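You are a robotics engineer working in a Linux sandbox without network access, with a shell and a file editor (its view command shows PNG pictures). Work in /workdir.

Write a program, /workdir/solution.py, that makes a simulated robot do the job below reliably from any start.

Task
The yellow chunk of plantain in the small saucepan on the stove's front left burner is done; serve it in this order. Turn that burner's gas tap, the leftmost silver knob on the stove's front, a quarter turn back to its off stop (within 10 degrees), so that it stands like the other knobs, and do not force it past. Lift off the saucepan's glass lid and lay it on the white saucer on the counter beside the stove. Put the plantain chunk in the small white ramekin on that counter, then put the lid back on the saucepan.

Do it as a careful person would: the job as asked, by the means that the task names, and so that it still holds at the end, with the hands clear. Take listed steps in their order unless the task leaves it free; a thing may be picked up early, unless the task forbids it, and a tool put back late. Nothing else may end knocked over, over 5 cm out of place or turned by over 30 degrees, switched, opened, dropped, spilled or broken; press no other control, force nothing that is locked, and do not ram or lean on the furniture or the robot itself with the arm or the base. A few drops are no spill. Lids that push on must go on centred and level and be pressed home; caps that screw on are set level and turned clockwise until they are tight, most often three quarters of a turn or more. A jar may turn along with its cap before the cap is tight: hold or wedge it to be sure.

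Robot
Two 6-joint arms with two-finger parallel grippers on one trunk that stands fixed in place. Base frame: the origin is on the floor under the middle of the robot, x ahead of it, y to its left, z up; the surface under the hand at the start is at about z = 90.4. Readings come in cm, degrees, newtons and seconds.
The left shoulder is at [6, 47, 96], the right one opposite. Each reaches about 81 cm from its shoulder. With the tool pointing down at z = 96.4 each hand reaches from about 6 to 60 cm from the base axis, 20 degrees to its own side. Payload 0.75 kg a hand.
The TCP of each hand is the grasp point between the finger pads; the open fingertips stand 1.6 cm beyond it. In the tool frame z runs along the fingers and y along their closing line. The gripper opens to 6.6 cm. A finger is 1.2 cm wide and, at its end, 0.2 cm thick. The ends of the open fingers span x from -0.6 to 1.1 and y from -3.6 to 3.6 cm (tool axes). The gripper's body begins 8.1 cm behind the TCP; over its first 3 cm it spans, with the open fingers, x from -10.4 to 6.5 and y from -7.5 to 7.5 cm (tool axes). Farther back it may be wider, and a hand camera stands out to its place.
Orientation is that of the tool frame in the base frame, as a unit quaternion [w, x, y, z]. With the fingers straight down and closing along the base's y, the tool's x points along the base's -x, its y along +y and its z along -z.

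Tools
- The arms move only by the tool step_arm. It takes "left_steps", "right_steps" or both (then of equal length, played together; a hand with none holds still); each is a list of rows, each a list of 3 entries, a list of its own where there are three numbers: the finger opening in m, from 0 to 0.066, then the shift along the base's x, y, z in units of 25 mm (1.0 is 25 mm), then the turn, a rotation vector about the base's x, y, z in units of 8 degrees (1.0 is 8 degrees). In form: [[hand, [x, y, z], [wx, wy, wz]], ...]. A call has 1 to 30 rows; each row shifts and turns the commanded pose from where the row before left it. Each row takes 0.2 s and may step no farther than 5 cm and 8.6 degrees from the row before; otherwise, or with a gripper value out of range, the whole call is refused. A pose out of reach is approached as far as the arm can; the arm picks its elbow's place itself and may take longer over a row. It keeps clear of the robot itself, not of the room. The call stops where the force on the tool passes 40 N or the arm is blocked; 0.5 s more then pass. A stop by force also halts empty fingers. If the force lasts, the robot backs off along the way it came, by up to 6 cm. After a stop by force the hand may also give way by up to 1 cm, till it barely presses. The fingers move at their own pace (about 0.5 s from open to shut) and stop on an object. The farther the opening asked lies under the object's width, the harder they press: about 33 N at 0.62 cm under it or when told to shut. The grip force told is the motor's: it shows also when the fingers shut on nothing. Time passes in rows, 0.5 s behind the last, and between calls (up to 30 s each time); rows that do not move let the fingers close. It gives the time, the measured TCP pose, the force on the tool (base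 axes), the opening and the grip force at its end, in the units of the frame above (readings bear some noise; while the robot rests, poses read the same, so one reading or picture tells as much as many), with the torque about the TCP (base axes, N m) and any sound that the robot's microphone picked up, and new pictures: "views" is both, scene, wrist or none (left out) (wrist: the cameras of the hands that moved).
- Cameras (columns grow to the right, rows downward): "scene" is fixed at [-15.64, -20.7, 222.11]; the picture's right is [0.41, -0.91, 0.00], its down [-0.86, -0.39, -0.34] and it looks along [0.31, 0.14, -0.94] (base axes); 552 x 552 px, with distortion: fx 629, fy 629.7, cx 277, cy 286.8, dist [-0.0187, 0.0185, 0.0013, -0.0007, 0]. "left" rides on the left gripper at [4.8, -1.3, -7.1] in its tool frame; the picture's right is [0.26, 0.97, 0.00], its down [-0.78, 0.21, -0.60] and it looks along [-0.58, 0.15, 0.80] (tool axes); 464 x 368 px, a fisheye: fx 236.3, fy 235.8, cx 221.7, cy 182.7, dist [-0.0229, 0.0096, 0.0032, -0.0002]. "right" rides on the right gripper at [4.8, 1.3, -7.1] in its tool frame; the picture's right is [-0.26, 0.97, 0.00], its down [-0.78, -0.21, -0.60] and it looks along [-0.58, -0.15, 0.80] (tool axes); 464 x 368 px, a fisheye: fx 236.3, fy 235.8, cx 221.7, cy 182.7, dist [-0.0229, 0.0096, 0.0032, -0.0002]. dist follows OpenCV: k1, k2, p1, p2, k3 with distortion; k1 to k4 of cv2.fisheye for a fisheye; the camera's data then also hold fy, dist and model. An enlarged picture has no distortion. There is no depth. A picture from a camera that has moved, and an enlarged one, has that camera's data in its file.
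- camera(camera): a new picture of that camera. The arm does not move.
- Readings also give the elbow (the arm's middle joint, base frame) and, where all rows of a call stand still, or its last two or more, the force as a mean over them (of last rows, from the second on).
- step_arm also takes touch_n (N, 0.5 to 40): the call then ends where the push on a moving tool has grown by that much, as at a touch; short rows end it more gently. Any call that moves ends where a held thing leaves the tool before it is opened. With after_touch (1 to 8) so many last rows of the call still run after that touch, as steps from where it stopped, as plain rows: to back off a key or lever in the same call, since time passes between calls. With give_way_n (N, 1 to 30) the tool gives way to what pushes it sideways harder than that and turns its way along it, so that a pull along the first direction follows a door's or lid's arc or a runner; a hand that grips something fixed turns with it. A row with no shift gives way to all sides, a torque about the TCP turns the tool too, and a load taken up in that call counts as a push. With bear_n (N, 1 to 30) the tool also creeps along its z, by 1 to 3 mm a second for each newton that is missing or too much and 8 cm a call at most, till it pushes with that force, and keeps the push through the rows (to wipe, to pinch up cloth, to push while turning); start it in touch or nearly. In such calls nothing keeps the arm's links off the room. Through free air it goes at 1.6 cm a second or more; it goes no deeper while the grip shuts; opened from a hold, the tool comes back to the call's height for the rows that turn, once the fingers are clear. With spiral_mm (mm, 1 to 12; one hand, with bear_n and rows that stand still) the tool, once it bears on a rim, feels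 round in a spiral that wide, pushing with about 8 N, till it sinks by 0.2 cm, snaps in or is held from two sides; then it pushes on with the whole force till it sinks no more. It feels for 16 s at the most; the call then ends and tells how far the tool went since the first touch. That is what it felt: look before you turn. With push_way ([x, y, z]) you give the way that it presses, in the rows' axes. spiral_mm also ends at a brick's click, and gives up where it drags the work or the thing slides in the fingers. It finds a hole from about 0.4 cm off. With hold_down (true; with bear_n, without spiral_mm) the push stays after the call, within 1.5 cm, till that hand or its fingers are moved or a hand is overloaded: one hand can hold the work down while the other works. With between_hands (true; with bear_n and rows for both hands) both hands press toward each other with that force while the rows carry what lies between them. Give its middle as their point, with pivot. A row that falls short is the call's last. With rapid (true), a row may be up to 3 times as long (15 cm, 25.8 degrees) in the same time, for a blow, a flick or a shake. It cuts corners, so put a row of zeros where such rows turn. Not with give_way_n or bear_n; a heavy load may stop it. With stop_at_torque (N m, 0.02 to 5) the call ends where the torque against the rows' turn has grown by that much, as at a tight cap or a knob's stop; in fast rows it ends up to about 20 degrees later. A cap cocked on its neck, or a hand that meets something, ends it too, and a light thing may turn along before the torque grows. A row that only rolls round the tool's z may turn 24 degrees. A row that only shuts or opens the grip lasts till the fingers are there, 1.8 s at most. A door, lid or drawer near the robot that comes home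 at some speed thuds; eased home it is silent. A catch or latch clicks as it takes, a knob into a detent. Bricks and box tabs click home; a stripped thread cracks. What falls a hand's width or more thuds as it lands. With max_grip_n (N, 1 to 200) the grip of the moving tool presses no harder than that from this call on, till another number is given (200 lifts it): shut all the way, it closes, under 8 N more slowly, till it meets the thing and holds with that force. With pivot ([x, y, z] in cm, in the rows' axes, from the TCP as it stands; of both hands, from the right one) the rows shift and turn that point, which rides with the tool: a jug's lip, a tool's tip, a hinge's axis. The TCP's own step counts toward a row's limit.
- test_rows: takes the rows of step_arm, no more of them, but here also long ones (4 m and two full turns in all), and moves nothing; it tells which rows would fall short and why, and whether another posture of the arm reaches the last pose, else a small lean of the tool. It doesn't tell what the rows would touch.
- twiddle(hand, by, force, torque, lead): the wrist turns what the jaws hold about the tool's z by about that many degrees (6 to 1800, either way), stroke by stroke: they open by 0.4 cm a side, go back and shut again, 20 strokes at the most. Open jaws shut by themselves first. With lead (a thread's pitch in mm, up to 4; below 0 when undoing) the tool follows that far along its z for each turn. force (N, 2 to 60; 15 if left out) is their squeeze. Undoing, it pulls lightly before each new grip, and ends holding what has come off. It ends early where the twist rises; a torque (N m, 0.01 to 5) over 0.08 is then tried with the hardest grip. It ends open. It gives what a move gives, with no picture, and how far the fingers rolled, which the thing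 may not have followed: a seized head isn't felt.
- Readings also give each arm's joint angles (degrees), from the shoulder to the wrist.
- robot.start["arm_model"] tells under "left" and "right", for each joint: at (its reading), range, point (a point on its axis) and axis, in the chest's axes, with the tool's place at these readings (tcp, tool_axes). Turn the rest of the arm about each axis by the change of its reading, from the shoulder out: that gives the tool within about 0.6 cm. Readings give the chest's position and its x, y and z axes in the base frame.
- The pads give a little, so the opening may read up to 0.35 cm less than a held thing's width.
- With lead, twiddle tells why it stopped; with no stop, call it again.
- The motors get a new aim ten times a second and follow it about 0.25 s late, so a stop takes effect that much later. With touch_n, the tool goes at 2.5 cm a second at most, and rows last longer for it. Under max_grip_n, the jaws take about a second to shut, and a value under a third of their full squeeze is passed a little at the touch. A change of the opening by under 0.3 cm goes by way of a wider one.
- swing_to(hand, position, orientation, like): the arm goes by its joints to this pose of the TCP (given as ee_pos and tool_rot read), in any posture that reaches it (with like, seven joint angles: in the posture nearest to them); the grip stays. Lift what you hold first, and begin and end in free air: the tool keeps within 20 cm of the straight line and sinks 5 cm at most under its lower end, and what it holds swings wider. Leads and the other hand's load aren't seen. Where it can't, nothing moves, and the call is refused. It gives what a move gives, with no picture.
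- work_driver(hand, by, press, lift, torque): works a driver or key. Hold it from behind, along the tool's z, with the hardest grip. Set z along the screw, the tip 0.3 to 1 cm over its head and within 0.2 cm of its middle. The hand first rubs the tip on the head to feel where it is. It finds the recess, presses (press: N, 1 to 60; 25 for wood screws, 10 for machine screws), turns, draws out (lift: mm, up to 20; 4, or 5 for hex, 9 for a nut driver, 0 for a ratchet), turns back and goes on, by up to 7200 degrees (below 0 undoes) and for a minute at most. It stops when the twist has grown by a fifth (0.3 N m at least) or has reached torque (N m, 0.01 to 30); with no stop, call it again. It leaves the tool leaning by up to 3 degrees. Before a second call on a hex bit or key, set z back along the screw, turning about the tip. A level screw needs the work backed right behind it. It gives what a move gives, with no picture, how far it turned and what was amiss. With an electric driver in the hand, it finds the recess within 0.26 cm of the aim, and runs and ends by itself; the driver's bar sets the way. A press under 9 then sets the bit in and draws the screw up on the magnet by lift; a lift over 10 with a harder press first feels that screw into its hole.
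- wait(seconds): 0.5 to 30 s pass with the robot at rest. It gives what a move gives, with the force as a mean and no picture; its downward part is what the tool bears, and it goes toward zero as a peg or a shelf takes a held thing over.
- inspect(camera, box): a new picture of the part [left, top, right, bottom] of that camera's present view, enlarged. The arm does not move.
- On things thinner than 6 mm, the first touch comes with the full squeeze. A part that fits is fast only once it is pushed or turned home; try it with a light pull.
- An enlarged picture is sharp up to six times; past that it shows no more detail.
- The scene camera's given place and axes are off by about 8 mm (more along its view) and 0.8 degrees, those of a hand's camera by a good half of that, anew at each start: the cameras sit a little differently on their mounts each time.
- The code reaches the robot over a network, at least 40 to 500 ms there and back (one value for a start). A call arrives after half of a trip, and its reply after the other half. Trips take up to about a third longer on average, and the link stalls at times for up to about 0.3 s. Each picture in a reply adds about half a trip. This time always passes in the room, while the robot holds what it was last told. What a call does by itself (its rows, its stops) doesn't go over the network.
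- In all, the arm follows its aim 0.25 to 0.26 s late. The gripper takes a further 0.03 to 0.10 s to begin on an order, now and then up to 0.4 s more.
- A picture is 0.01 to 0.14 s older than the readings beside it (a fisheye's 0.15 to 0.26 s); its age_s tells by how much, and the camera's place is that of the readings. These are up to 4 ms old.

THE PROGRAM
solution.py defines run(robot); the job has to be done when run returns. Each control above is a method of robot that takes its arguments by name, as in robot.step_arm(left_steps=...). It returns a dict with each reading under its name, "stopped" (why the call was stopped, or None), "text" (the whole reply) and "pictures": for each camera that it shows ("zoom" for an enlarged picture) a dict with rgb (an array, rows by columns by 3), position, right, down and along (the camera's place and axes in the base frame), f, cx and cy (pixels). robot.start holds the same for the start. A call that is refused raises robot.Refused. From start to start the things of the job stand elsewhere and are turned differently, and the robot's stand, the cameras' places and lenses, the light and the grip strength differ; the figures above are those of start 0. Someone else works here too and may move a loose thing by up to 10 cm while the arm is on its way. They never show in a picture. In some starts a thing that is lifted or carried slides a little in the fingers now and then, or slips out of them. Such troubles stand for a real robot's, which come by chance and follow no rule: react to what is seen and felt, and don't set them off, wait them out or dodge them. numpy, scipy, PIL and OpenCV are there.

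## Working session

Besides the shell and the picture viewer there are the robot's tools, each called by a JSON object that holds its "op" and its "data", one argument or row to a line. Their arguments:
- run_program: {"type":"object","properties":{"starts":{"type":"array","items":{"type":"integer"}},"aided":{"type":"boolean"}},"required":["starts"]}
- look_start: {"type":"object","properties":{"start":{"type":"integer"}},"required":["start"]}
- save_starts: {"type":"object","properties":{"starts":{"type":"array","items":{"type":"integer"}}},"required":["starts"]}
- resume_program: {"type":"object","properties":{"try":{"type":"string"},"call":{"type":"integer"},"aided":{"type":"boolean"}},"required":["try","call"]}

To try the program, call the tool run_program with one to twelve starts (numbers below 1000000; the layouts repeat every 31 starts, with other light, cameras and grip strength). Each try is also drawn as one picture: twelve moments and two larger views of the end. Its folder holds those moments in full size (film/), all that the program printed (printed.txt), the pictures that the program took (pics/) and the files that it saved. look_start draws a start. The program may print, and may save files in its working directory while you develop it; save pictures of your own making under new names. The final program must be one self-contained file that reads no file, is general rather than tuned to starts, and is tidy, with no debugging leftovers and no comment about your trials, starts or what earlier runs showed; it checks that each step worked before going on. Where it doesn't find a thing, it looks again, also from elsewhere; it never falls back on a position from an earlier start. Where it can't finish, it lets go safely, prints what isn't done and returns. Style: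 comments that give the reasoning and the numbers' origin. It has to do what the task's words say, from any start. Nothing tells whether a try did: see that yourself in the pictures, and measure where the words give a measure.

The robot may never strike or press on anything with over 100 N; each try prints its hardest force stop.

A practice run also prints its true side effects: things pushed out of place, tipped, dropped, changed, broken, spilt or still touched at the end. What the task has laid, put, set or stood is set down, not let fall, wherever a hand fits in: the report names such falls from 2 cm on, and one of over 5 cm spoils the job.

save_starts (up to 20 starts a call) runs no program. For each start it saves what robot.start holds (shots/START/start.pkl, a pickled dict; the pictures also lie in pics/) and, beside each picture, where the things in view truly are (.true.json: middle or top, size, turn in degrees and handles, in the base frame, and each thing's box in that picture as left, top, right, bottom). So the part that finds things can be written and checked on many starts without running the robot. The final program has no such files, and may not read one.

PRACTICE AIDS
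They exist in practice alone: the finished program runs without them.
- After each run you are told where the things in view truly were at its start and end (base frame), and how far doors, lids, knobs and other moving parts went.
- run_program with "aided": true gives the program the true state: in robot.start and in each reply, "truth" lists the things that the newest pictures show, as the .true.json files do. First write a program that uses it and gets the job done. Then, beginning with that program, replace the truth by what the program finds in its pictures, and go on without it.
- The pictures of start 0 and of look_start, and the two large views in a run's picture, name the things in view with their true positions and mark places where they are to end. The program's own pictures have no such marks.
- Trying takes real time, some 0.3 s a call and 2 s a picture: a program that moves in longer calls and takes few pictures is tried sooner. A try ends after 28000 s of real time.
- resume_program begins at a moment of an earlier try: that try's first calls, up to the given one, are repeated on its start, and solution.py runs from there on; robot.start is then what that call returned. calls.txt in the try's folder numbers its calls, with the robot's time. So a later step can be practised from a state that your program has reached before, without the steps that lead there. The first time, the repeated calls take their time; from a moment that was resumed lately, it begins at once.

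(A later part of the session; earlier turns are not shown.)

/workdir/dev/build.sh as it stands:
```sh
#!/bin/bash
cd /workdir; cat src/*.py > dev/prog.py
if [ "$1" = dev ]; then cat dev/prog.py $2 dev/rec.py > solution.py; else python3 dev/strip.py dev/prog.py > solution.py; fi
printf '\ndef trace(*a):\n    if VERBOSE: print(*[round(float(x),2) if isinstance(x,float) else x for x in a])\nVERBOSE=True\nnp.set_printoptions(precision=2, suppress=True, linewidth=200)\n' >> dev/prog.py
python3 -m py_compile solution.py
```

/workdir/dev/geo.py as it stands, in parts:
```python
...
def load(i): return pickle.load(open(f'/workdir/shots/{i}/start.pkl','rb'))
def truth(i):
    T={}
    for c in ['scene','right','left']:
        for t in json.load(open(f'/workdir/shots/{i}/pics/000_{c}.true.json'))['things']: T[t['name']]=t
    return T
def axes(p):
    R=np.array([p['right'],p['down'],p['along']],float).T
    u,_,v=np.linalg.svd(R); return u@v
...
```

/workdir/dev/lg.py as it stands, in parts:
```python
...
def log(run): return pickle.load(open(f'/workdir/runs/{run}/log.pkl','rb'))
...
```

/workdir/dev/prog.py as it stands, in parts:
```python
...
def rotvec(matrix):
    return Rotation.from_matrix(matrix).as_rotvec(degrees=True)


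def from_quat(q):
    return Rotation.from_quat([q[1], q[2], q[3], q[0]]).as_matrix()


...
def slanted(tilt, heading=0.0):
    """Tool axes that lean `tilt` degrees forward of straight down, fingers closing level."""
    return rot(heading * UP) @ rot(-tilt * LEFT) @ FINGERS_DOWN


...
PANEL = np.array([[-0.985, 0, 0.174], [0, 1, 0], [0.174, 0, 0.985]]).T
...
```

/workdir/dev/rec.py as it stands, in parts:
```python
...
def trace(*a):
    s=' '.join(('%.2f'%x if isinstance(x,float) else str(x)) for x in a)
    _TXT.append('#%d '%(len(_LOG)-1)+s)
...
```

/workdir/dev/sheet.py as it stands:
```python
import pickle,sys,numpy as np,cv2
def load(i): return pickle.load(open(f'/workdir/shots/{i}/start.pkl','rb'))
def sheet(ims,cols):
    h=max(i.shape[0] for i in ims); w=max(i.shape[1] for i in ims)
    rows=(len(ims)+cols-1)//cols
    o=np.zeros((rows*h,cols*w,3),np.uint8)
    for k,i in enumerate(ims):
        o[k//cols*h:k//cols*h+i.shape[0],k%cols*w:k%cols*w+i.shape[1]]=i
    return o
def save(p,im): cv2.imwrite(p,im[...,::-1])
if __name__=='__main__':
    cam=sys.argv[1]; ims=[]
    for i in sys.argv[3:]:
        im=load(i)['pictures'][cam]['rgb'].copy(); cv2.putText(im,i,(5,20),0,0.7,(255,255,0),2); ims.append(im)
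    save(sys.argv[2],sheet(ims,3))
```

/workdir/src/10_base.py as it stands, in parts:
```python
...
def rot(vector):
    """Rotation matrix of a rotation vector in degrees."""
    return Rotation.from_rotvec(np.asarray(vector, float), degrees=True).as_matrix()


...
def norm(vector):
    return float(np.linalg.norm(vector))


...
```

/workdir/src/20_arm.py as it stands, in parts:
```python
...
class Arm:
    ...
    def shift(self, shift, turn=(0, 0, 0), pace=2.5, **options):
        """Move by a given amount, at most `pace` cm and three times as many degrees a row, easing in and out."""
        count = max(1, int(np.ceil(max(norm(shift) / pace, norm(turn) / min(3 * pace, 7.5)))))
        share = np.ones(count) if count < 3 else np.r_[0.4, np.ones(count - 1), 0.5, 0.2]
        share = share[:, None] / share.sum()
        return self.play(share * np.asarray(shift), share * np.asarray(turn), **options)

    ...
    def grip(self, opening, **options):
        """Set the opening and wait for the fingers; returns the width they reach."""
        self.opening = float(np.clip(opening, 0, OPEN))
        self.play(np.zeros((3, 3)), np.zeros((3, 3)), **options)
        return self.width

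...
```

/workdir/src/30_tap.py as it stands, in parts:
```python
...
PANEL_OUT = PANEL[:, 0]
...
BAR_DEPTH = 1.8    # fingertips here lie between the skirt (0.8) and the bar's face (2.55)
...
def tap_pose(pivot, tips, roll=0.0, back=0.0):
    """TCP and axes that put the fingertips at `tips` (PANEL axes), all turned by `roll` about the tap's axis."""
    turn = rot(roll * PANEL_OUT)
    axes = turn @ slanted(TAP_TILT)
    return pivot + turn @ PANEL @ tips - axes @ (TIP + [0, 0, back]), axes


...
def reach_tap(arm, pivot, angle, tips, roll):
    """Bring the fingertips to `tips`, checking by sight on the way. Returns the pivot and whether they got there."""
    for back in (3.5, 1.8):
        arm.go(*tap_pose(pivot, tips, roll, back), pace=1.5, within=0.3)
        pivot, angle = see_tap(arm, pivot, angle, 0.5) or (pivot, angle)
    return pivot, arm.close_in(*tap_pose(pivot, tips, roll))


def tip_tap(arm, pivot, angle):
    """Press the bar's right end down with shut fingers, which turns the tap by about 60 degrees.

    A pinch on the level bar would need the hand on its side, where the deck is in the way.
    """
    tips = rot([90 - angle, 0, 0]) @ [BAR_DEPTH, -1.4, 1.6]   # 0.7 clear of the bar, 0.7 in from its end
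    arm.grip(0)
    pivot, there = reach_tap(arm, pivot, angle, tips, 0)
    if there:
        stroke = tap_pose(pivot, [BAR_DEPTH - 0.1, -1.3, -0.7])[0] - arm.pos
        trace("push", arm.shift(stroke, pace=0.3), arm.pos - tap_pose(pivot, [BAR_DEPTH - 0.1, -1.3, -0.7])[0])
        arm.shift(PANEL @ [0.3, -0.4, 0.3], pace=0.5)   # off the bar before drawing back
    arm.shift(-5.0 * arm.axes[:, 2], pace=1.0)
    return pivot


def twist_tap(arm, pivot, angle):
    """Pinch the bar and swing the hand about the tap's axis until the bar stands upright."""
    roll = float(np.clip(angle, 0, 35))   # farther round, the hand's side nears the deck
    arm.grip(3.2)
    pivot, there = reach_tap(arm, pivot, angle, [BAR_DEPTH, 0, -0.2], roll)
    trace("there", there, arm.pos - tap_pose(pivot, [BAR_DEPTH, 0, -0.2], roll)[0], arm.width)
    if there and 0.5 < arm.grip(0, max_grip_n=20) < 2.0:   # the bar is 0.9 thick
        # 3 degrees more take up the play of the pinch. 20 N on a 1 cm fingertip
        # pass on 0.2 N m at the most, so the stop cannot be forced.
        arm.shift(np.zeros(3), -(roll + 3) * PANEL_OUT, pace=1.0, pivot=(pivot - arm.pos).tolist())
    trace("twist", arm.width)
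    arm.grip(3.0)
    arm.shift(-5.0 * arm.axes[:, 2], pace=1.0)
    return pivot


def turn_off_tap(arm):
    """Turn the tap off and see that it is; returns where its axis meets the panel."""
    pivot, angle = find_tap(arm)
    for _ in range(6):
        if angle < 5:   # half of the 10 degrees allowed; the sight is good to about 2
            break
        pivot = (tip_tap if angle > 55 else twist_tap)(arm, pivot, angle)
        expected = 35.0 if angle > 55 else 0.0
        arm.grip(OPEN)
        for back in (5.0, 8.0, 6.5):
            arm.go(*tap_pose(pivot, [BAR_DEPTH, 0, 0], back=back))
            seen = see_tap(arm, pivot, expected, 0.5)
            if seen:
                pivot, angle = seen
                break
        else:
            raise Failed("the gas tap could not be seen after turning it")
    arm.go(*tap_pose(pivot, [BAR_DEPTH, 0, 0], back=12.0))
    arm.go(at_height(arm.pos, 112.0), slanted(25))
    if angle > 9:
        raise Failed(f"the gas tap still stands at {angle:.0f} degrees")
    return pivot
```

```bash
cd /workdir; dev/build.sh dev; python3 - <<'E'
import sys; sys.path.insert(0,'dev')
from geo import *
for i in range(31):
    T=truth(i); s=load(i)
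    sh=np.array(s['chest position'])+s['arm_model']['right']['point'][1]; shl=np.array(s['chest position'])+s['arm_model']['left']['point'][1]
    f=lambda n:np.array(T[n]['centre'][:2])
    d=lambda n,S:np.linalg.norm(f(n)-S[:2])
    print(i,'K',T['front left burner knob']['pivot'][:2],'pan',f('saucepan lid'),'sau',f('saucer'),T['saucer']['size'],'ram',f('ramekin'),T['ramekin']['size'],'| R pan %.0f sau %.0f ram %.0f | L sau %.0f ram %.0f'%(d('saucepan lid',sh),d('saucer',sh),d('ramekin',sh),d('saucer',shl),d('ramekin',shl)))
print(sh,shl)
E
```

```text
0 K [29.0, -27.4] pan [ 43.5 -30.8] sau [54.6 -3.6] [14.4, 13.7, 1.8] ram [36.9 -1.3] [10.0, 9.5, 5.0] | R pan 41 sau 65 ram 55 | L sau 70 ram 57
1 K [29.0, -32.4] pan [ 43.5 -35.8] sau [55.7 -8.3] [14.4, 13.7, 1.8] ram [36.6 -5.1] [10.0, 9.5, 5.0] | R pan 39 sau 63 ram 52 | L sau 74 ram 60
2 K [29.0, -17.4] pan [ 43.5 -20.8] sau [52.6 11.2] [14.4, 13.7, 1.8] ram [33.9  5.6] [10.0, 9.5, 5.0] | R pan 46 sau 75 ram 60 | L sau 59 ram 50
3 K [29.0, -17.4] pan [ 43.5 -20.8] sau [56.4 12.4] [14.4, 13.7, 1.8] ram [38.5  7.6] [10.0, 9.5, 5.0] | R pan 46 sau 78 ram 64 | L sau 61 ram 51
4 K [39.0, -17.4] pan [ 53.5 -20.8] sau [61.3 11.4] [14.4, 13.7, 1.8] ram [45.4  7.1] [10.0, 9.5, 5.0] | R pan 54 sau 80 ram 67 | L sau 66 ram 56
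5 K [39.0, -17.4] pan [ 53.5 -20.8] sau [63.7 13.2] [14.4, 13.7, 1.8] ram [45.5  6.1] [10.0, 9.5, 5.0] | R pan 54 sau 83 ram 66 | L sau 67 ram 57
6 K [34.0, -22.4] pan [ 48.5 -25.8] sau [60.8  9.2] [14.4, 13.7, 1.8] ram [42.1 -2.3] [10.0, 9.5, 5.0] | R pan 47 sau 78 ram 57 | L sau 67 ram 61
7 K [29.0, -27.4] pan [ 43.5 -30.8] sau [56.5 -7. ] [14.4, 13.7, 1.8] ram [36.1 -1.3] [10.0, 9.5, 5.0] | R pan 41 sau 64 ram 55 | L sau 74 ram 57
8 K [29.0, -27.4] pan [ 43.5 -30.8] sau [57.8 -5.7] [14.4, 13.7, 1.8] ram [39.4 -4.7] [10.0, 9.5, 5.0] | R pan 41 sau 66 ram 54 | L sau 74 ram 62
9 K [29.0, -17.4] pan [ 43.5 -20.8] sau [51.4  6.4] [14.4, 13.7, 1.8] ram [35.4  6.2] [10.0, 9.5, 5.0] | R pan 46 sau 70 ram 61 | L sau 61 ram 50
10 K [29.0, -32.4] pan [ 43.5 -35.8] sau [ 54.7 -13.2] [14.4, 13.7, 1.8] ram [ 34.2 -13.5] [10.0, 9.5, 5.0] | R pan 39 sau 59 ram 44 | L sau 77 ram 67
11 K [29.0, -17.4] pan [ 43.5 -20.8] sau [57.5  9.6] [14.4, 13.7, 1.8] ram [37.8 11.2] [10.0, 9.5, 5.0] | R pan 46 sau 77 ram 66 | L sau 64 ram 48
12 K [29.0, -37.4] pan [ 43.5 -40.8] sau [56.3 -7.4] [14.4, 13.7, 1.8] ram [39.2 -8.5] [10.0, 9.5, 5.0] | R pan 38 sau 64 ram 51 | L sau 74 ram 65
13 K [29.0, -17.4] pan [ 43.5 -20.8] sau [55.2  8.6] [14.4, 13.7, 1.8] ram [37.5  3.7] [10.0, 9.5, 5.0] | R pan 46 sau 74 ram 60 | L sau 62 ram 54
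14 K [29.0, -32.4] pan [ 43.5 -35.8] sau [56.3 -4.2] [14.4, 13.7, 1.8] ram [ 35.1 -12.1] [10.0, 9.5, 5.0] | R pan 39 sau 66 ram 45 | L sau 72 ram 66
15 K [34.0, -32.4] pan [ 48.5 -35.8] sau [57.1 -6.1] [14.4, 13.7, 1.8] ram [40.2 -7.5] [10.0, 9.5, 5.0] | R pan 44 sau 65 ram 52 | L sau 74 ram 64
16 K [29.0, -17.4] pan [ 43.5 -20.8] sau [55.6  7.7] [14.4, 13.7, 1.8] ram [35.   4.8] [10.0, 9.5, 5.0] | R pan 46 sau 74 ram 59 | L sau 63 ram 51
17 K [29.0, -27.4] pan [ 43.5 -30.8] sau [57.5 -8.6] [14.4, 13.7, 1.8] ram [37.3 -1.7] [10.0, 9.5, 5.0] | R pan 41 sau 64 ram 55 | L sau 76 ram 58
18 K [39.0, -17.4] pan [ 53.5 -20.8] sau [60.6 14.4] [14.4, 13.7, 1.8] ram [45.4  2.1] [10.0, 9.5, 5.0] | R pan 54 sau 82 ram 63 | L sau 64 ram 60
19 K [29.0, -17.4] pan [ 43.5 -20.8] sau [50.6 13.7] [14.4, 13.7, 1.8] ram [34.4  9.2] [10.0, 9.5, 5.0] | R pan 46 sau 75 ram 63 | L sau 56 ram 47
20 K [29.0, -17.4] pan [ 43.5 -20.8] sau [54.3 14.4] [14.4, 13.7, 1.8] ram [33.8  1.2] [10.0, 9.5, 5.0] | R pan 46 sau 78 ram 56 | L sau 58 ram 54
21 K [29.0, -32.4] pan [ 43.5 -35.8] sau [54.9 -9.1] [14.4, 13.7, 1.8] ram [ 34.7 -12.3] [10.0, 9.5, 5.0] | R pan 39 sau 62 ram 45 | L sau 74 ram 66
22 K [39.0, -17.4] pan [ 53.5 -20.8] sau [63.8 14.4] [14.4, 13.7, 1.8] ram [47.4  6.7] [10.0, 9.5, 5.0] | R pan 54 sau 84 ram 68 | L sau 66 ram 58
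23 K [29.0, -17.4] pan [ 43.5 -20.8] sau [55.3  8.8] [14.4, 13.7, 1.8] ram [36.6  7.8] [10.0, 9.5, 5.0] | R pan 46 sau 74 ram 63 | L sau 62 ram 50
24 K [34.0, -32.4] pan [ 48.5 -35.8] sau [ 61.9 -11.1] [14.4, 13.7, 1.8] ram [42.9 -7.3] [10.0, 9.5, 5.0] | R pan 44 sau 66 ram 54 | L sau 81 ram 66
25 K [29.0, -17.4] pan [ 43.5 -20.8] sau [54.8  8.3] [14.4, 13.7, 1.8] ram [35.   7.7] [10.0, 9.5, 5.0] | R pan 46 sau 74 ram 62 | L sau 62 ram 49
26 K [34.0, -37.4] pan [ 48.5 -40.8] sau [ 62.2 -15.9] [14.4, 13.7, 1.8] ram [44.  -4.5] [10.0, 9.5, 5.0] | R pan 43 sau 64 ram 57 | L sau 84 ram 64
27 K [29.0, -17.4] pan [ 43.5 -20.8] sau [54.4  6.1] [14.4, 13.7, 1.8] ram [34.7  2.5] [10.0, 9.5, 5.0] | R pan 46 sau 72 ram 57 | L sau 63 ram 53
28 K [29.0, -37.4] pan [ 43.5 -40.8] sau [57.1 -6.5] [14.4, 13.7, 1.8] ram [ 35.6 -13.1] [10.0, 9.5, 5.0] | R pan 38 sau 65 ram 45 | L sau 74 ram 67
29 K [39.0, -17.4] pan [ 53.5 -20.8] sau [61.5 13.1] [14.4, 13.7, 1.8] ram [46.3  6.8] [10.0, 9.5, 5.0] | R pan 54 sau 82 ram 67 | L sau 65 ram 57
30 K [34.0, -32.4] pan [ 48.5 -35.8] sau [61.  -9.8] [14.4, 13.7, 1.8] ram [41.6 -5.4] [10.0, 9.5, 5.0] | R pan 44 sau 66 ram 55 | L sau 79 ram 63
[  6.02 -46.99  96.01] [ 6.02 47.01 96.01]
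```

{"op": "run_program", "data": {
  "starts": [12,4,22]
}}

```text
start 12: the program ran to its end; ended at 77 s after 49 calls; force stops 0; side effects: none; picture: runs/008_start12/film.png
truly, at the start (base frame, cm): front left burner knob middle [28.1, -37.4, 85.4], turned to 90.0 degrees (shut 0.0, open 160.0); saucepan lid middle [43.5, -40.8, 103.0], turned -90.0 degrees; saucer middle [56.3, -7.4, 90.9], turned 100.0 degrees; fried plantain chunk middle [43.5, -40.8, 95.3], turned -90.0 degrees; ramekin middle [39.2, -8.5, 92.5], turned -120.0 degrees; saucepan middle [41.1, -46.7, 97.5], turned -112.0 degrees; stew pot lid middle [47.5, -69.0, 104.3], turned -90.0 degrees; back left burner knob middle [28.1, -44.9, 85.4], turned to 0.0 degrees (shut 0.0, open 160.0); oven knob middle [28.1, -55.0, 85.4], turned to 0.0 degrees (shut 0.0, open 210.0); stew pot middle [47.5, -69.0, 97.7], turned -30.0 degrees; spark button middle [28.5, -31.0, 85.1], slid to -0.0 (shut 0.0, open 0.4); back right burner knob middle [28.1, -64.8, 85.4], turned to 0.0 degrees (shut 0.0, open 160.0); tall pot lid middle [68.5, -41.8, 108.0], turned -90.0 degrees; front right burner knob middle [28.1, -72.6, 85.4], turned to 0.0 degrees (shut 0.0, open 160.0); tall pot middle [68.5, -41.8, 99.6], turned -70.0 degrees
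truly, at the end (base frame, cm): front left burner knob middle [28.1, -37.4, 85.4], turned to -0.0 degrees (shut 0.0, open 160.0); saucepan lid middle [43.5, -40.8, 103.0], turned -90.0 degrees; saucer middle [56.3, -7.4, 90.9], turned 100.0 degrees; fried plantain chunk middle [43.5, -40.8, 95.3], turned -90.0 degrees; ramekin middle [39.2, -8.5, 92.5], turned -120.0 degrees; spark button middle [28.5, -31.0, 85.1], slid to -0.0 (shut 0.0, open 0.4); saucepan middle [41.1, -46.7, 97.5], turned -112.0 degrees; back left burner knob middle [28.1, -44.9, 85.4], turned to 0.0 degrees (shut 0.0, open 160.0); oven knob middle [28.1, -55.0, 85.4], turned to 0.0 degrees (shut 0.0, open 210.0); back right burner knob middle [28.1, -64.8, 85.4], turned to 0.0 degrees (shut 0.0, open 160.0); stew pot lid middle [47.5, -69.0, 104.3], turned -90.0 degrees
truly, parts that move: front left burner knob turns from 0 (shut) to 160 (open) degrees: 90 at the start, -0 to 90 on the way, -0 at the end; back left burner knob turns from 0 (shut) to 160 (open) degrees: 0 at the start, 0 to 0 on the way, 0 at the end; oven knob turns from 0 (shut) to 210 (open) degrees: 0 at the start, 0 to 0 on the way, 0 at the end; spark button slides from 0 (shut) to 4 (open) mm: -0 at the start, -0 to -0 on the way, -0 at the end; back right burner knob turns from 0 (shut) to 160 (open) degrees: 0 at the start, 0 to 0 on the way, 0 at the end; front right burner knob turns from 0 (shut) to 160 (open) degrees: 0 at the start, 0 to 0 on the way, 0 at the end; oven door turns from 0 (shut) to 88 (open) degrees: -0 at the start, -0 to -0 on the way, -0 at the end

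start 4: the program ran to its end; ended at 56 s after 37 calls; force stops 0; side effects: none; picture: runs/008_start4/film.png
truly, at the start (base frame, cm): front left burner knob middle [38.1, -17.4, 85.4], turned to 90.0 degrees (shut 0.0, open 160.0); saucepan lid middle [53.5, -20.8, 103.0], turned -90.0 degrees; saucer middle [61.3, 11.4, 90.9], turned 1.0 degrees; fried plantain chunk middle [53.5, -20.8, 95.3], turned -90.0 degrees; ramekin middle [45.4, 7.1, 92.5], turned -106.0 degrees; saucepan middle [51.1, -26.7, 97.5], turned -112.0 degrees; back left burner knob middle [38.1, -24.9, 85.4], turned to 0.0 degrees (shut 0.0, open 160.0); spark button middle [38.5, -11.0, 85.1], slid to -0.0 (shut 0.0, open 0.4); oven knob middle [38.1, -35.0, 85.4], turned to 0.0 degrees (shut 0.0, open 210.0); gas valve middle [30.0, -60.8, 116.8], turned to -0.0 degrees (shut 0.0, open 90.0); back right burner knob middle [38.1, -44.8, 85.4], turned to 0.0 degrees (shut 0.0, open 160.0); stew pot lid middle [57.5, -49.0, 104.3], turned -90.0 degrees
truly, at the end (base frame, cm): front left burner knob middle [38.1, -17.4, 85.4], turned to -0.0 degrees (shut 0.0, open 160.0); saucepan lid middle [53.5, -20.8, 103.0], turned -90.0 degrees; saucer middle [61.3, 11.4, 90.9], turned 1.0 degrees; fried plantain chunk middle [53.5, -20.8, 95.3], turned -90.0 degrees; ramekin middle [45.4, 7.1, 92.5], turned -106.0 degrees; saucepan middle [51.1, -26.7, 97.5], turned -112.0 degrees; spark button middle [38.5, -11.0, 85.1], slid to -0.0 (shut 0.0, open 0.4); back left burner knob middle [38.1, -24.9, 85.4], turned to 0.0 degrees (shut 0.0, open 160.0); oven knob middle [38.1, -35.0, 85.4], turned to 0.0 degrees (shut 0.0, open 210.0); back right burner knob middle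 [38.1, -44.8, 85.4], turned to 0.0 degrees (shut 0.0, open 160.0); gas valve middle [30.0, -60.8, 116.8], turned to -0.0 degrees (shut 0.0, open 90.0); stew pot lid middle [57.5, -49.0, 104.3], turned -90.0 degrees
truly, parts that move: front left burner knob turns from 0 (shut) to 160 (open) degrees: 90 at the start, -0 to 90 on the way, -0 at the end; back left burner knob turns from 0 (shut) to 160 (open) degrees: 0 at the start, 0 to 0 on the way, 0 at the end; spark button slides from 0 (shut) to 4 (open) mm: -0 at the start, -0 to -0 on the way, -0 at the end; oven knob turns from 0 (shut) to 210 (open) degrees: 0 at the start, 0 to 0 on the way, 0 at the end; gas valve turns from 0 (shut) to 90 (open) degrees: -0 at the start, -0 to -0 on the way, -0 at the end; back right burner knob turns from 0 (shut) to 160 (open) degrees: 0 at the start, 0 to 0 on the way, 0 at the end; front right burner knob turns from 0 (shut) to 160 (open) degrees: 0 at the start, 0 to 0 on the way, 0 at the end; oven door turns from 0 (shut) to 88 (open) degrees: -0 at the start, -0 to -0 on the way, -0 at the end

start 22: the program ran to its end; ended at 84 s after 66 calls; force stops 0; side effects: none; picture: runs/008_start22/film.png
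truly, at the start (base frame, cm): front left burner knob middle [38.1, -17.4, 85.4], turned to 90.0 degrees (shut 0.0, open 160.0); saucepan lid middle [53.5, -20.8, 103.0], turned -90.0 degrees; saucer middle [63.8, 14.4, 90.9], turned -105.0 degrees; fried plantain chunk middle [53.5, -20.8, 95.3], turned -90.0 degrees; ramekin middle [47.4, 6.7, 92.5], turned 75.0 degrees; saucepan middle [51.1, -26.7, 97.5], turned -112.0 degrees; back left burner knob middle [38.1, -24.9, 85.4], turned to 0.0 degrees (shut 0.0, open 160.0); spark button middle [38.5, -11.0, 85.1], slid to -0.0 (shut 0.0, open 0.4); oven knob middle [38.1, -35.0, 85.4], turned to 0.0 degrees (shut 0.0, open 210.0); back right burner knob middle [38.1, -44.8, 85.4], turned to 0.0 degrees (shut 0.0, open 160.0); stew pot lid middle [57.5, -49.0, 104.3], turned -90.0 degrees
truly, at the end (base frame, cm): front left burner knob middle [38.1, -17.4, 85.4], turned to -0.0 degrees (shut 0.0, open 160.0); saucepan lid middle [53.5, -20.8, 103.0], turned -90.0 degrees; saucer middle [63.8, 14.4, 90.9], turned -105.0 degrees; fried plantain chunk middle [53.5, -20.8, 95.3], turned -90.0 degrees; ramekin middle [47.4, 6.7, 92.5], turned 75.0 degrees; saucepan middle [51.1, -26.7, 97.5], turned -112.0 degrees; spark button middle [38.5, -11.0, 85.1], slid to -0.0 (shut 0.0, open 0.4); back left burner knob middle [38.1, -24.9, 85.4], turned to 0.0 degrees (shut 0.0, open 160.0); oven knob middle [38.1, -35.0, 85.4], turned to 0.0 degrees (shut 0.0, open 210.0); back right burner knob middle [38.1, -44.8, 85.4], turned to 0.0 degrees (shut 0.0, open 160.0); stew pot lid middle [57.5, -49.0, 104.3], turned -90.0 degrees
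truly, parts that move: front left burner knob turns from 0 (shut) to 160 (open) degrees: 90 at the start, -0 to 90 on the way, -0 at the end; back left burner knob turns from 0 (shut) to 160 (open) degrees: 0 at the start, 0 to 0 on the way, 0 at the end; spark button slides from 0 (shut) to 4 (open) mm: -0 at the start, -0 to -0 on the way, -0 at the end; oven knob turns from 0 (shut) to 210 (open) degrees: 0 at the start, 0 to 0 on the way, 0 at the end; back right burner knob turns from 0 (shut) to 160 (open) degrees: 0 at the start, 0 to 0 on the way, 0 at the end; front right burner knob turns from 0 (shut) to 160 (open) degrees: 0 at the start, 0 to 0 on the way, 0 at the end; oven door turns from 0 (shut) to 88 (open) degrees: -0 at the start, -0 to -0 on the way, -0 at the end
```

```bash
cd /workdir; for s in 12 4 22; do echo == $s; cat runs/008_start$s/trace.txt; done
```

```text
== 12
#3 tap [ 30.08 -38.03  85.85  -1.4    1.55   0.7   90.06] 0.58 3 4
#5 mount right [0.4  0.34 0.18] 0.89
#6 tap [ 29.22 -36.78  85.67  -0.03  -0.07  -1.03  90.11] 0.67 3 5
#9 tap [ 29.08 -36.66  85.5    0.74  -0.37  -0.17  90.54] 0.44 3 1
#11 tap [ 28.98 -36.59  85.42   0.11  -0.18  -0.01  90.32] 0.16 3 2
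#13 push None [-0.04 -0.08 -0.12]
#18 tap [ 28.98 -36.69  85.42  -0.54   0.82  -0.56  31.29] 0.60 3 4
#21 tap [ 29.07 -36.42  85.3   -0.01  -0.12   0.12  30.43] 6.39 2 2
#23 tap [ 29.09 -36.36  85.27  -0.01  -0.1    0.41  30.44] 6.18 2 1
#25 there True [ 0.   -0.02 -0.01] 3.21
#27 twist 0.96
#32 tap [ 28.99 -36.55  85.43   0.14   0.17   0.12   9.48] 0.37 3 5
#35 tap [ 29.   -36.48  85.42  -0.04  -0.44  -0.11   9.76] 0.20 2 3
#39 tap [ 28.91 -36.42  85.37   0.    -0.51  -0.09   9.69] 0.21 2 5
#40 there True [-0.07 -0.14 -0.08] 3.19
#42 twist 0.92
#47 tap [ 29.01 -36.63  85.44   0.25   0.66   0.52  -0.51] 0.39 3 4
== 4
#3 tap [ 40.39 -16.48  84.97   2.37   0.74  -1.19  83.69] 2.20 2 6
#5 mount right [ 0.59 -0.98 -0.65] 0.76
#6 tap [ 39.44 -17.48  85.33  -0.15  -0.24  -0.96  89.76] 0.62 3 4
#9 tap [ 39.43 -17.44  85.29   0.29  -0.03   0.16  90.37] 0.39 3 1
#13 tap [ 39.39 -17.42  85.26   0.03  -0.2    0.01  89.93] 0.31 3 1
#15 push None [0.33 0.28 0.56]
#20 tap [ 39.37 -17.51  85.22  -0.17   0.68  -0.54  28.83] 0.68 3 2
#24 tap [ 39.44 -17.44  85.45   0.01   0.18   0.27  28.24] 6.49 2 2
#26 tap [ 39.44 -17.4   85.48  -0.06  -0.03   0.28  28.49] 6.33 3 0
#28 there True [0.07 0.05 0.08] 3.16
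#30 twist 0.91
#35 tap [ 39.42 -17.43  85.27  -0.01  -0.37  -0.13   0.37] 0.39 4 7
== 22
#3 tap [ 39.09 -17.87  85.55  -1.61   1.4    0.24  94.18] 0.39 2 5
#5 mount right [-0.61  0.3   0.03] 0.85
#6 tap [ 39.1  -16.68  85.51   0.71   0.22  -0.73  89.7 ] 0.52 3 6
#10 tap [ 39.06 -16.51  85.55   0.55  -0.17   0.16  90.22] 0.32 3 2
#12 tap [ 39.12 -16.52  85.34   0.    -0.34   0.07  90.05] 0.18 3 3
#14 push None [0.19 0.19 0.44]
#19 tap [ 39.23 -16.43  85.52  -2.27   0.14   1.38  25.71] 7.40 3 5
#23 tap [ 39.22 -16.57  85.44   2.62  -0.25  -0.92  23.81] 7.14 2 2
#25 tap [ 39.34 -16.57  85.54  -0.32  -0.09   0.13  22.51] 6.17 2 4
#27 there True [0.11 0.23 0.1 ] 3.20
#29 twist 0.93
#34 tap [ 39.08 -16.63  85.59  -0.66  -0.44  -0.48  17.17] 0.53 3 8
#38 tap [ 39.18 -16.55  85.5    0.93  -0.01  -0.46  16.55] 6.29 2 2
#40 tap [ 39.25 -16.6   85.47  -0.33  -0.03   0.26  16.71] 6.12 2 2
#41 there True [ 0.12  0.08 -0.05] 3.24
#43 twist 0.88
#48 tap [ 39.19 -16.66  85.75  -1.15  -1.72   0.37  12.38] 1.86 3 6
#52 tap [ 39.21 -16.63  85.44   1.23   1.55  -0.38  11.67] 1.14 2 3
#55 tap [ 39.26 -16.63  85.5   -0.01   0.     0.18  10.95] 6.08 3 4
#57 there True [ 0.01 -0.17 -0.25] 3.18
#59 twist 0.89
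#64 tap [ 39.32 -16.64  85.75  -1.41  -1.65   0.24   0.64] 1.80 3 7
```

```bash
cd /workdir; python3 dev/lg.py rows 008_start22 20 66; python3 - <<'E'
import sys; sys.path.insert(0,'dev')
from lg import *
from prog import *
L=log('008_start22')
for i in [27,28,29,30,41,42,43,44,57,58,59,60]:
    r=L[i][2]; A=from_quat(r['right_tool_rot']); print(i, rotvec(A@slanted(40).T)@PANEL, r['right_moment'], r['right_joint angles'])
E
```

```text
20 r turn_off_tap>twist_tap>grip d [0. 0. 0.] w0 p [33.04, -16.85, 90.8] F [1.6, -1.3, -7.2] g 3.2 0.2 
21 r reach_tap>go d [ 1.28  1.86 -1.39] w22 p [34.56, -14.92, 90.52] F [-4.2, -13.4, 1.7] g 3.2 0.1 
22 r reach_tap>go d [-0.24 -0.07 -1.11] w2 p [34.29, -14.92, 89.36] F [-2.9, -10.4, 2.3] g 3.2 0.0 
24 r reach_tap>go d [ 1.13 -0.69 -1.22] w3 p [35.2, -15.69, 88.06] F [-6.0, -10.6, 2.9] g 3.2 0.1 
26 r reach_tap>close_in d [ 1.51 -0.42 -1.09] w1 p [36.64, -15.93, 87.09] F [-5.5, -9.9, 3.3] g 3.2 0.1 
27 r reach_tap>close_in d [ 0.07 -0.18 -0.12] w0 p [36.82, -15.88, 87.07] F [-0.3, 2.7, 5.3] g 3.2 0.1 
28 r turn_off_tap>twist_tap>grip d [0. 0. 0.] w0 p [36.9, -15.98, 87.06] F [-1.8, -1.0, 4.1] g 0.92 22.6 
29 r turn_off_tap>twist_tap d [0. 0. 0.] w29 p [36.73, -16.49, 86.98] F [-9.3, 3.9, 10.4] g 0.93 20.4 
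30 r turn_off_tap>twist_tap>grip d [0. 0. 0.] w0 p [36.65, -16.71, 86.75] F [-9.3, -2.7, 5.7] g 2.94 0.2 
31 r turn_off_tap>twist_tap d [-3.18 -0.13  3.86] w0 p [34.01, -16.69, 90.02] F [9.1, 10.9, -6.5] g 3.02 0.1 
32 r turn_off_tap>grip d [0. 0. 0.] w0 p [33.92, -16.73, 90.04] F [6.7, 7.5, -6.3] g 6.62 0.0 
33 r turn_off_tap>go d [-0.37  0.16  1.06] w2 p [33.49, -16.88, 90.79] F [1.6, 0.3, -9.0] g 6.62 0.0 
35 r turn_off_tap>twist_tap>grip d [0. 0. 0.] w0 p [33.45, -16.76, 90.99] F [2.5, 2.8, -8.5] g 3.24 0.1 
36 r reach_tap>go d [ 0.74  1.11 -1.33] w16 p [34.14, -15.6, 90.66] F [-3.6, -12.0, 0.5] g 3.24 0.0 
37 r reach_tap>go d [ 0.05 -0.05 -1.  ] w2 p [34.15, -15.56, 89.71] F [-4.5, -11.6, 1.1] g 3.24 0.1 
39 r reach_tap>go d [ 1.25 -0.34 -1.39] w1 p [35.25, -16.05, 88.33] F [-5.3, -8.5, 4.6] g 3.24 0.0 
41 r reach_tap>close_in d [ 1.39 -0.24 -1.37] w1 p [36.76, -16.21, 86.91] F [-5.2, -6.1, 4.1] g 3.24 0.1 
42 r turn_off_tap>twist_tap>grip d [0. 0. 0.] w0 p [36.88, -16.23, 86.85] F [-5.2, -9.2, 5.0] g 0.87 18.2 
43 r turn_off_tap>twist_tap d [0. 0. 0.] w20 p [36.71, -16.48, 86.73] F [-5.2, 3.4, 9.1] g 0.88 18.3 
44 r turn_off_tap>twist_tap>grip d [0. 0. 0.] w0 p [36.61, -16.43, 86.56] F [-4.2, 1.3, 2.2] g 2.98 0.0 
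45 r turn_off_tap>twist_tap d [-3.21 -0.15  3.83] w0 p [33.9, -16.63, 89.83] F [6.4, 8.9, -7.6] g 3.06 0.0 
46 r turn_off_tap>grip d [0. 0. 0.] w0 p [33.83, -16.65, 89.86] F [4.6, 5.8, -7.3] g 6.59 0.0 
47 r turn_off_tap>go d [-0.36  0.05  1.17] w2 p [33.41, -16.77, 90.59] F [2.1, -0.3, -10.5] g 6.59 0.1 
49 r turn_off_tap>twist_tap>grip d [0. 0. 0.] w0 p [33.39, -16.71, 90.78] F [1.5, 4.0, -7.1] g 3.18 0.1 
50 r reach_tap>go d [ 0.93  0.76 -0.89] w11 p [34.26, -15.96, 91.08] F [-4.4, -12.2, 0.8] g 3.18 0.0 
51 r reach_tap>go d [ 0.06  0.01 -1.19] w2 p [34.37, -16.05, 89.98] F [-4.4, -12.4, 1.7] g 3.18 0.0 
53 r reach_tap>go d [ 1.07 -0.11 -1.68] w2 p [35.25, -15.82, 88.24] F [-4.7, -5.6, 5.1] g 3.18 0.0 
54 r reach_tap>go d [ 0.19 -0.34  0.06] w0 p [35.52, -15.92, 88.27] F [0.0, 5.1, 3.5] g 3.18 0.1 
56 r reach_tap>close_in d [ 1.13 -0.48 -1.26] w0 p [36.6, -16.55, 87.34] F [-0.3, 2.0, 5.4] g 3.18 0.0 
57 r reach_tap>close_in d [ 0.05  0.15 -0.31] w0 p [36.66, -16.57, 86.76] F [-3.0, -4.1, 6.3] g 3.18 0.1 
58 r turn_off_tap>twist_tap>grip d [0. 0. 0.] w0 p [36.61, -16.34, 86.63] F [-2.2, -1.7, 3.0] g 0.88 20.9 
59 r turn_off_tap>twist_tap d [0. 0. 0.] w15 p [36.48, -16.5, 86.54] F [-4.9, 6.9, 6.5] g 0.89 21.5 
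60 r turn_off_tap>twist_tap>grip d [0. 0. 0.] w0 p [36.61, -16.61, 86.48] F [-1.2, 5.6, 2.9] g 3.01 0.1 
61 r turn_off_tap>twist_tap d [-3.21 -0.14  3.83] w0 p [33.63, -16.83, 89.78] F [7.9, 10.7, -6.0] g 3.0 0.2 
62 r turn_off_tap>grip d [0. 0. 0.] w0 p [33.5, -16.87, 89.84] F [4.1, 6.9, -5.6] g 6.59 0.0 
63 r turn_off_tap>go d [-0.03  0.24  1.23] w2 p [33.48, -16.98, 90.66] F [1.3, -0.9, -9.7] g 6.59 0.0 
65 r turn_off_tap>go d [-4.45  0.34  6.01] w2 p [29.17, -16.38, 96.67] F [1.6, 0.6, -9.2] g 6.59 0.0 
66 r turn_off_tap>go d [ 0.    0.   15.33] w16 p [29.19, -15.99, 113.22] F [-6.0, -11.4, -9.4] g 6.59 0.0 
27 [25.47 -0.8   0.64] [-0.3, 0.01, -0.34] [64.2, 24.6, 0.0, 106.7, -55.3, 60.2, 84.0]
28 [25.56 -1.16  0.58] [-0.02, -0.17, 0.07] [64.2, 24.6, 0.0, 106.9, -55.8, 60.1, 84.3]
29 [-1.52 -0.86  1.27] [-0.78, -0.06, -0.39] [59.3, 15.1, 0.0, 120.1, -63.1, 37.6, 108.7]
30 [-2.66 -0.49  0.21] [-0.33, -0.01, -0.32] [59.2, 15.1, 0.0, 120.6, -63.1, 37.3, 110.3]
41 [16.82 -0.46  1.05] [-0.3, -0.02, -0.35] [62.6, 21.1, 0.0, 111.2, -55.9, 52.7, 90.1]
42 [16.91 -0.46  0.99] [0.23, 0.03, 0.39] [62.5, 21.3, 0.0, 111.2, -56.2, 52.6, 90.4]
43 [-1.24 -0.75  1.51] [-0.86, -0.05, -0.36] [59.4, 15.4, 0.0, 120.3, -63.7, 37.3, 109.0]
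44 [-3.02 -0.49  0.95] [-0.33, -0.13, -0.31] [59.2, 15.4, 0.0, 120.7, -64.1, 36.4, 111.2]
57 [12.29 -0.48  0.85] [-0.31, -0.02, -0.35] [61.8, 19.4, 0.0, 114.1, -57.2, 48.8, 94.8]
58 [12.15 -0.58  1.07] [0.09, 0.26, 0.11] [62.0, 19.6, 0.0, 114.0, -57.5, 48.6, 95.1]
59 [-1.51 -0.35  1.27] [-0.73, -0.02, -0.27] [59.5, 15.5, 0.0, 120.5, -63.1, 37.2, 109.1]
60 [-2.59 -0.39  0.57] [-0.31, -0.05, -0.3] [59.2, 15.5, 0.0, 120.6, -63.5, 36.8, 110.6]
```

```bash
cd /workdir; python3 dev/lg.py pics 008_start22 3 1.0 19 25 34 40 48 64
```

```text
(no output)
```

View /workdir/dev/a.png

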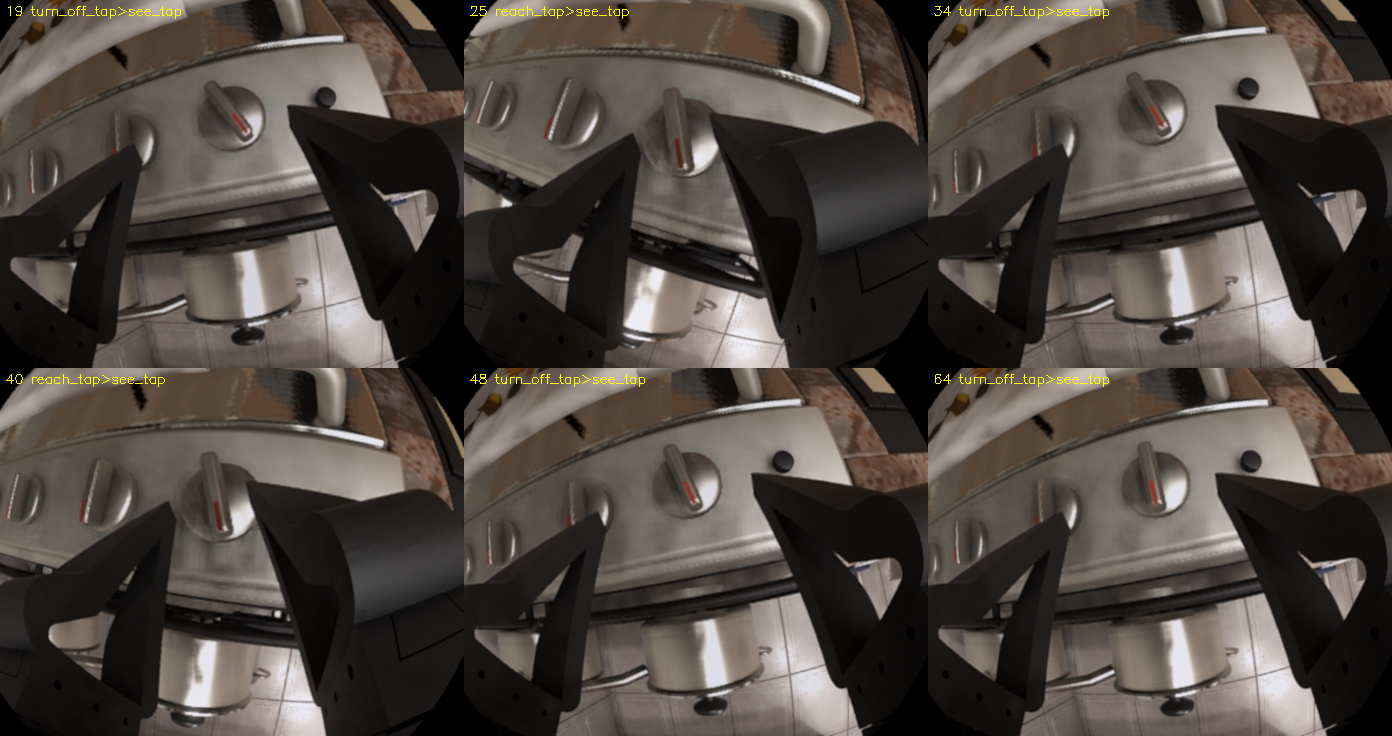

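```bash
cd /workdir; python3 - <<'E'
import re
s=open('src/30_tap.py').read()
old=s[s.index('def twist_tap'):s.index('def turn_off_tap')]
new='''def twist_tap(arm, pivot, angle):
    """Pinch the bar's upper half and swing the hand about the tap's axis until the bar stands upright."""
    roll = float(np.clip(angle, 0, 35))   # farther round, the hand's side nears the deck
    arm.grip(3.4)
    tips = rot([roll - angle, 0, 0]) @ [BAR_DEPTH - 0.1, 0, 0.9]   # near the axis the narrow tips get no leverage
    pivot, there = reach_tap(arm, pivot, angle, tips, roll)
    trace("there", there, arm.pos - tap_pose(pivot, tips, roll)[0], arm.width)
    if there and 0.5 < arm.grip(0, max_grip_n=15) < 2.0:   # the bar is 0.9 thick
        # 8 degrees more are 0.2 cm at the fingertips. That takes up the play of the
        # soft joints, and leaves the stop with less than a light finger's push.
        arm.shift(np.zeros(3), -(roll + 8) * PANEL_OUT, pace=1.0, pivot=(pivot - arm.pos).tolist())
    trace("twist", arm.width)
    arm.grip(3.0)
    arm.shift(-5.0 * arm.axes[:, 2], pace=1.0)
    return pivot


'''
s=s.replace(old,new)
s=s.replace('''        trace("push", arm.shift(stroke, pace=0.3), arm.pos - tap_pose(pivot, [BAR_DEPTH - 0.1, -1.3, -0.7])[0])
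''','''        arm.shift(stroke, pace=0.3)
''')
open('src/30_tap.py','w').write(s)
import sys; sys.path.insert(0,'dev')
from geo import *
s=load(0); m=s['arm_model']['right']
for k in m: print(k,m[k])
import pickle
from sheet import *
ims=[]
for st in (4,9,26):
    L=pickle.load(open(f'runs/005_start{st}/log.pkl','rb'))
    for tag,r in L:
        if tag in('lid10','lid4','rramekin','rsaucer'):
            for c,p in r['pictures'].items():
                im=p['rgb'].copy(); cv2.putText(im,f'{st} {tag}',(5,15),0,0.5,(255,255,0),1); ims.append(im)
save('dev/a.png',sheet(ims,4))
E
```

```text
at [13.28, -17.83, 0.0, 86.99, -0.07, 111.21, 13.15]
range [[-175.0, 175.0], [-104.0, 70.0], [0.0, 0.0], [2.0, 178.0], [-175.0, 175.0], [-105.0, 126.0], [-175.0, 175.0]]
point [[6.0, -47.0, -4.8], [6.0, -47.0, 0.0], [6.0, -47.0, 0.0], [2.57, -47.81, 30.38], [20.77, -43.51, 37.5], [29.86, -41.37, 41.06], [29.8, -41.4, 30.58]]
axis [[0.0, 0.0, 1.0], [-0.2297, 0.9733, 0.0], [0.0, 0.0, 0.0], [-0.2297, 0.9733, 0.0], [0.9096, 0.2147, 0.3558], [-0.2293, 0.9734, -0.0012], [-0.0059, -0.0026, -1.0]]
slides [False, False, False, False, False, False, False]
tcp [29.75, -41.42, 21.08]
tool_axes [[-1.0, -0.001, 0.0051], [-0.001, 1.0, -0.0026], [-0.0051, -0.0026, -1.0]]
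```

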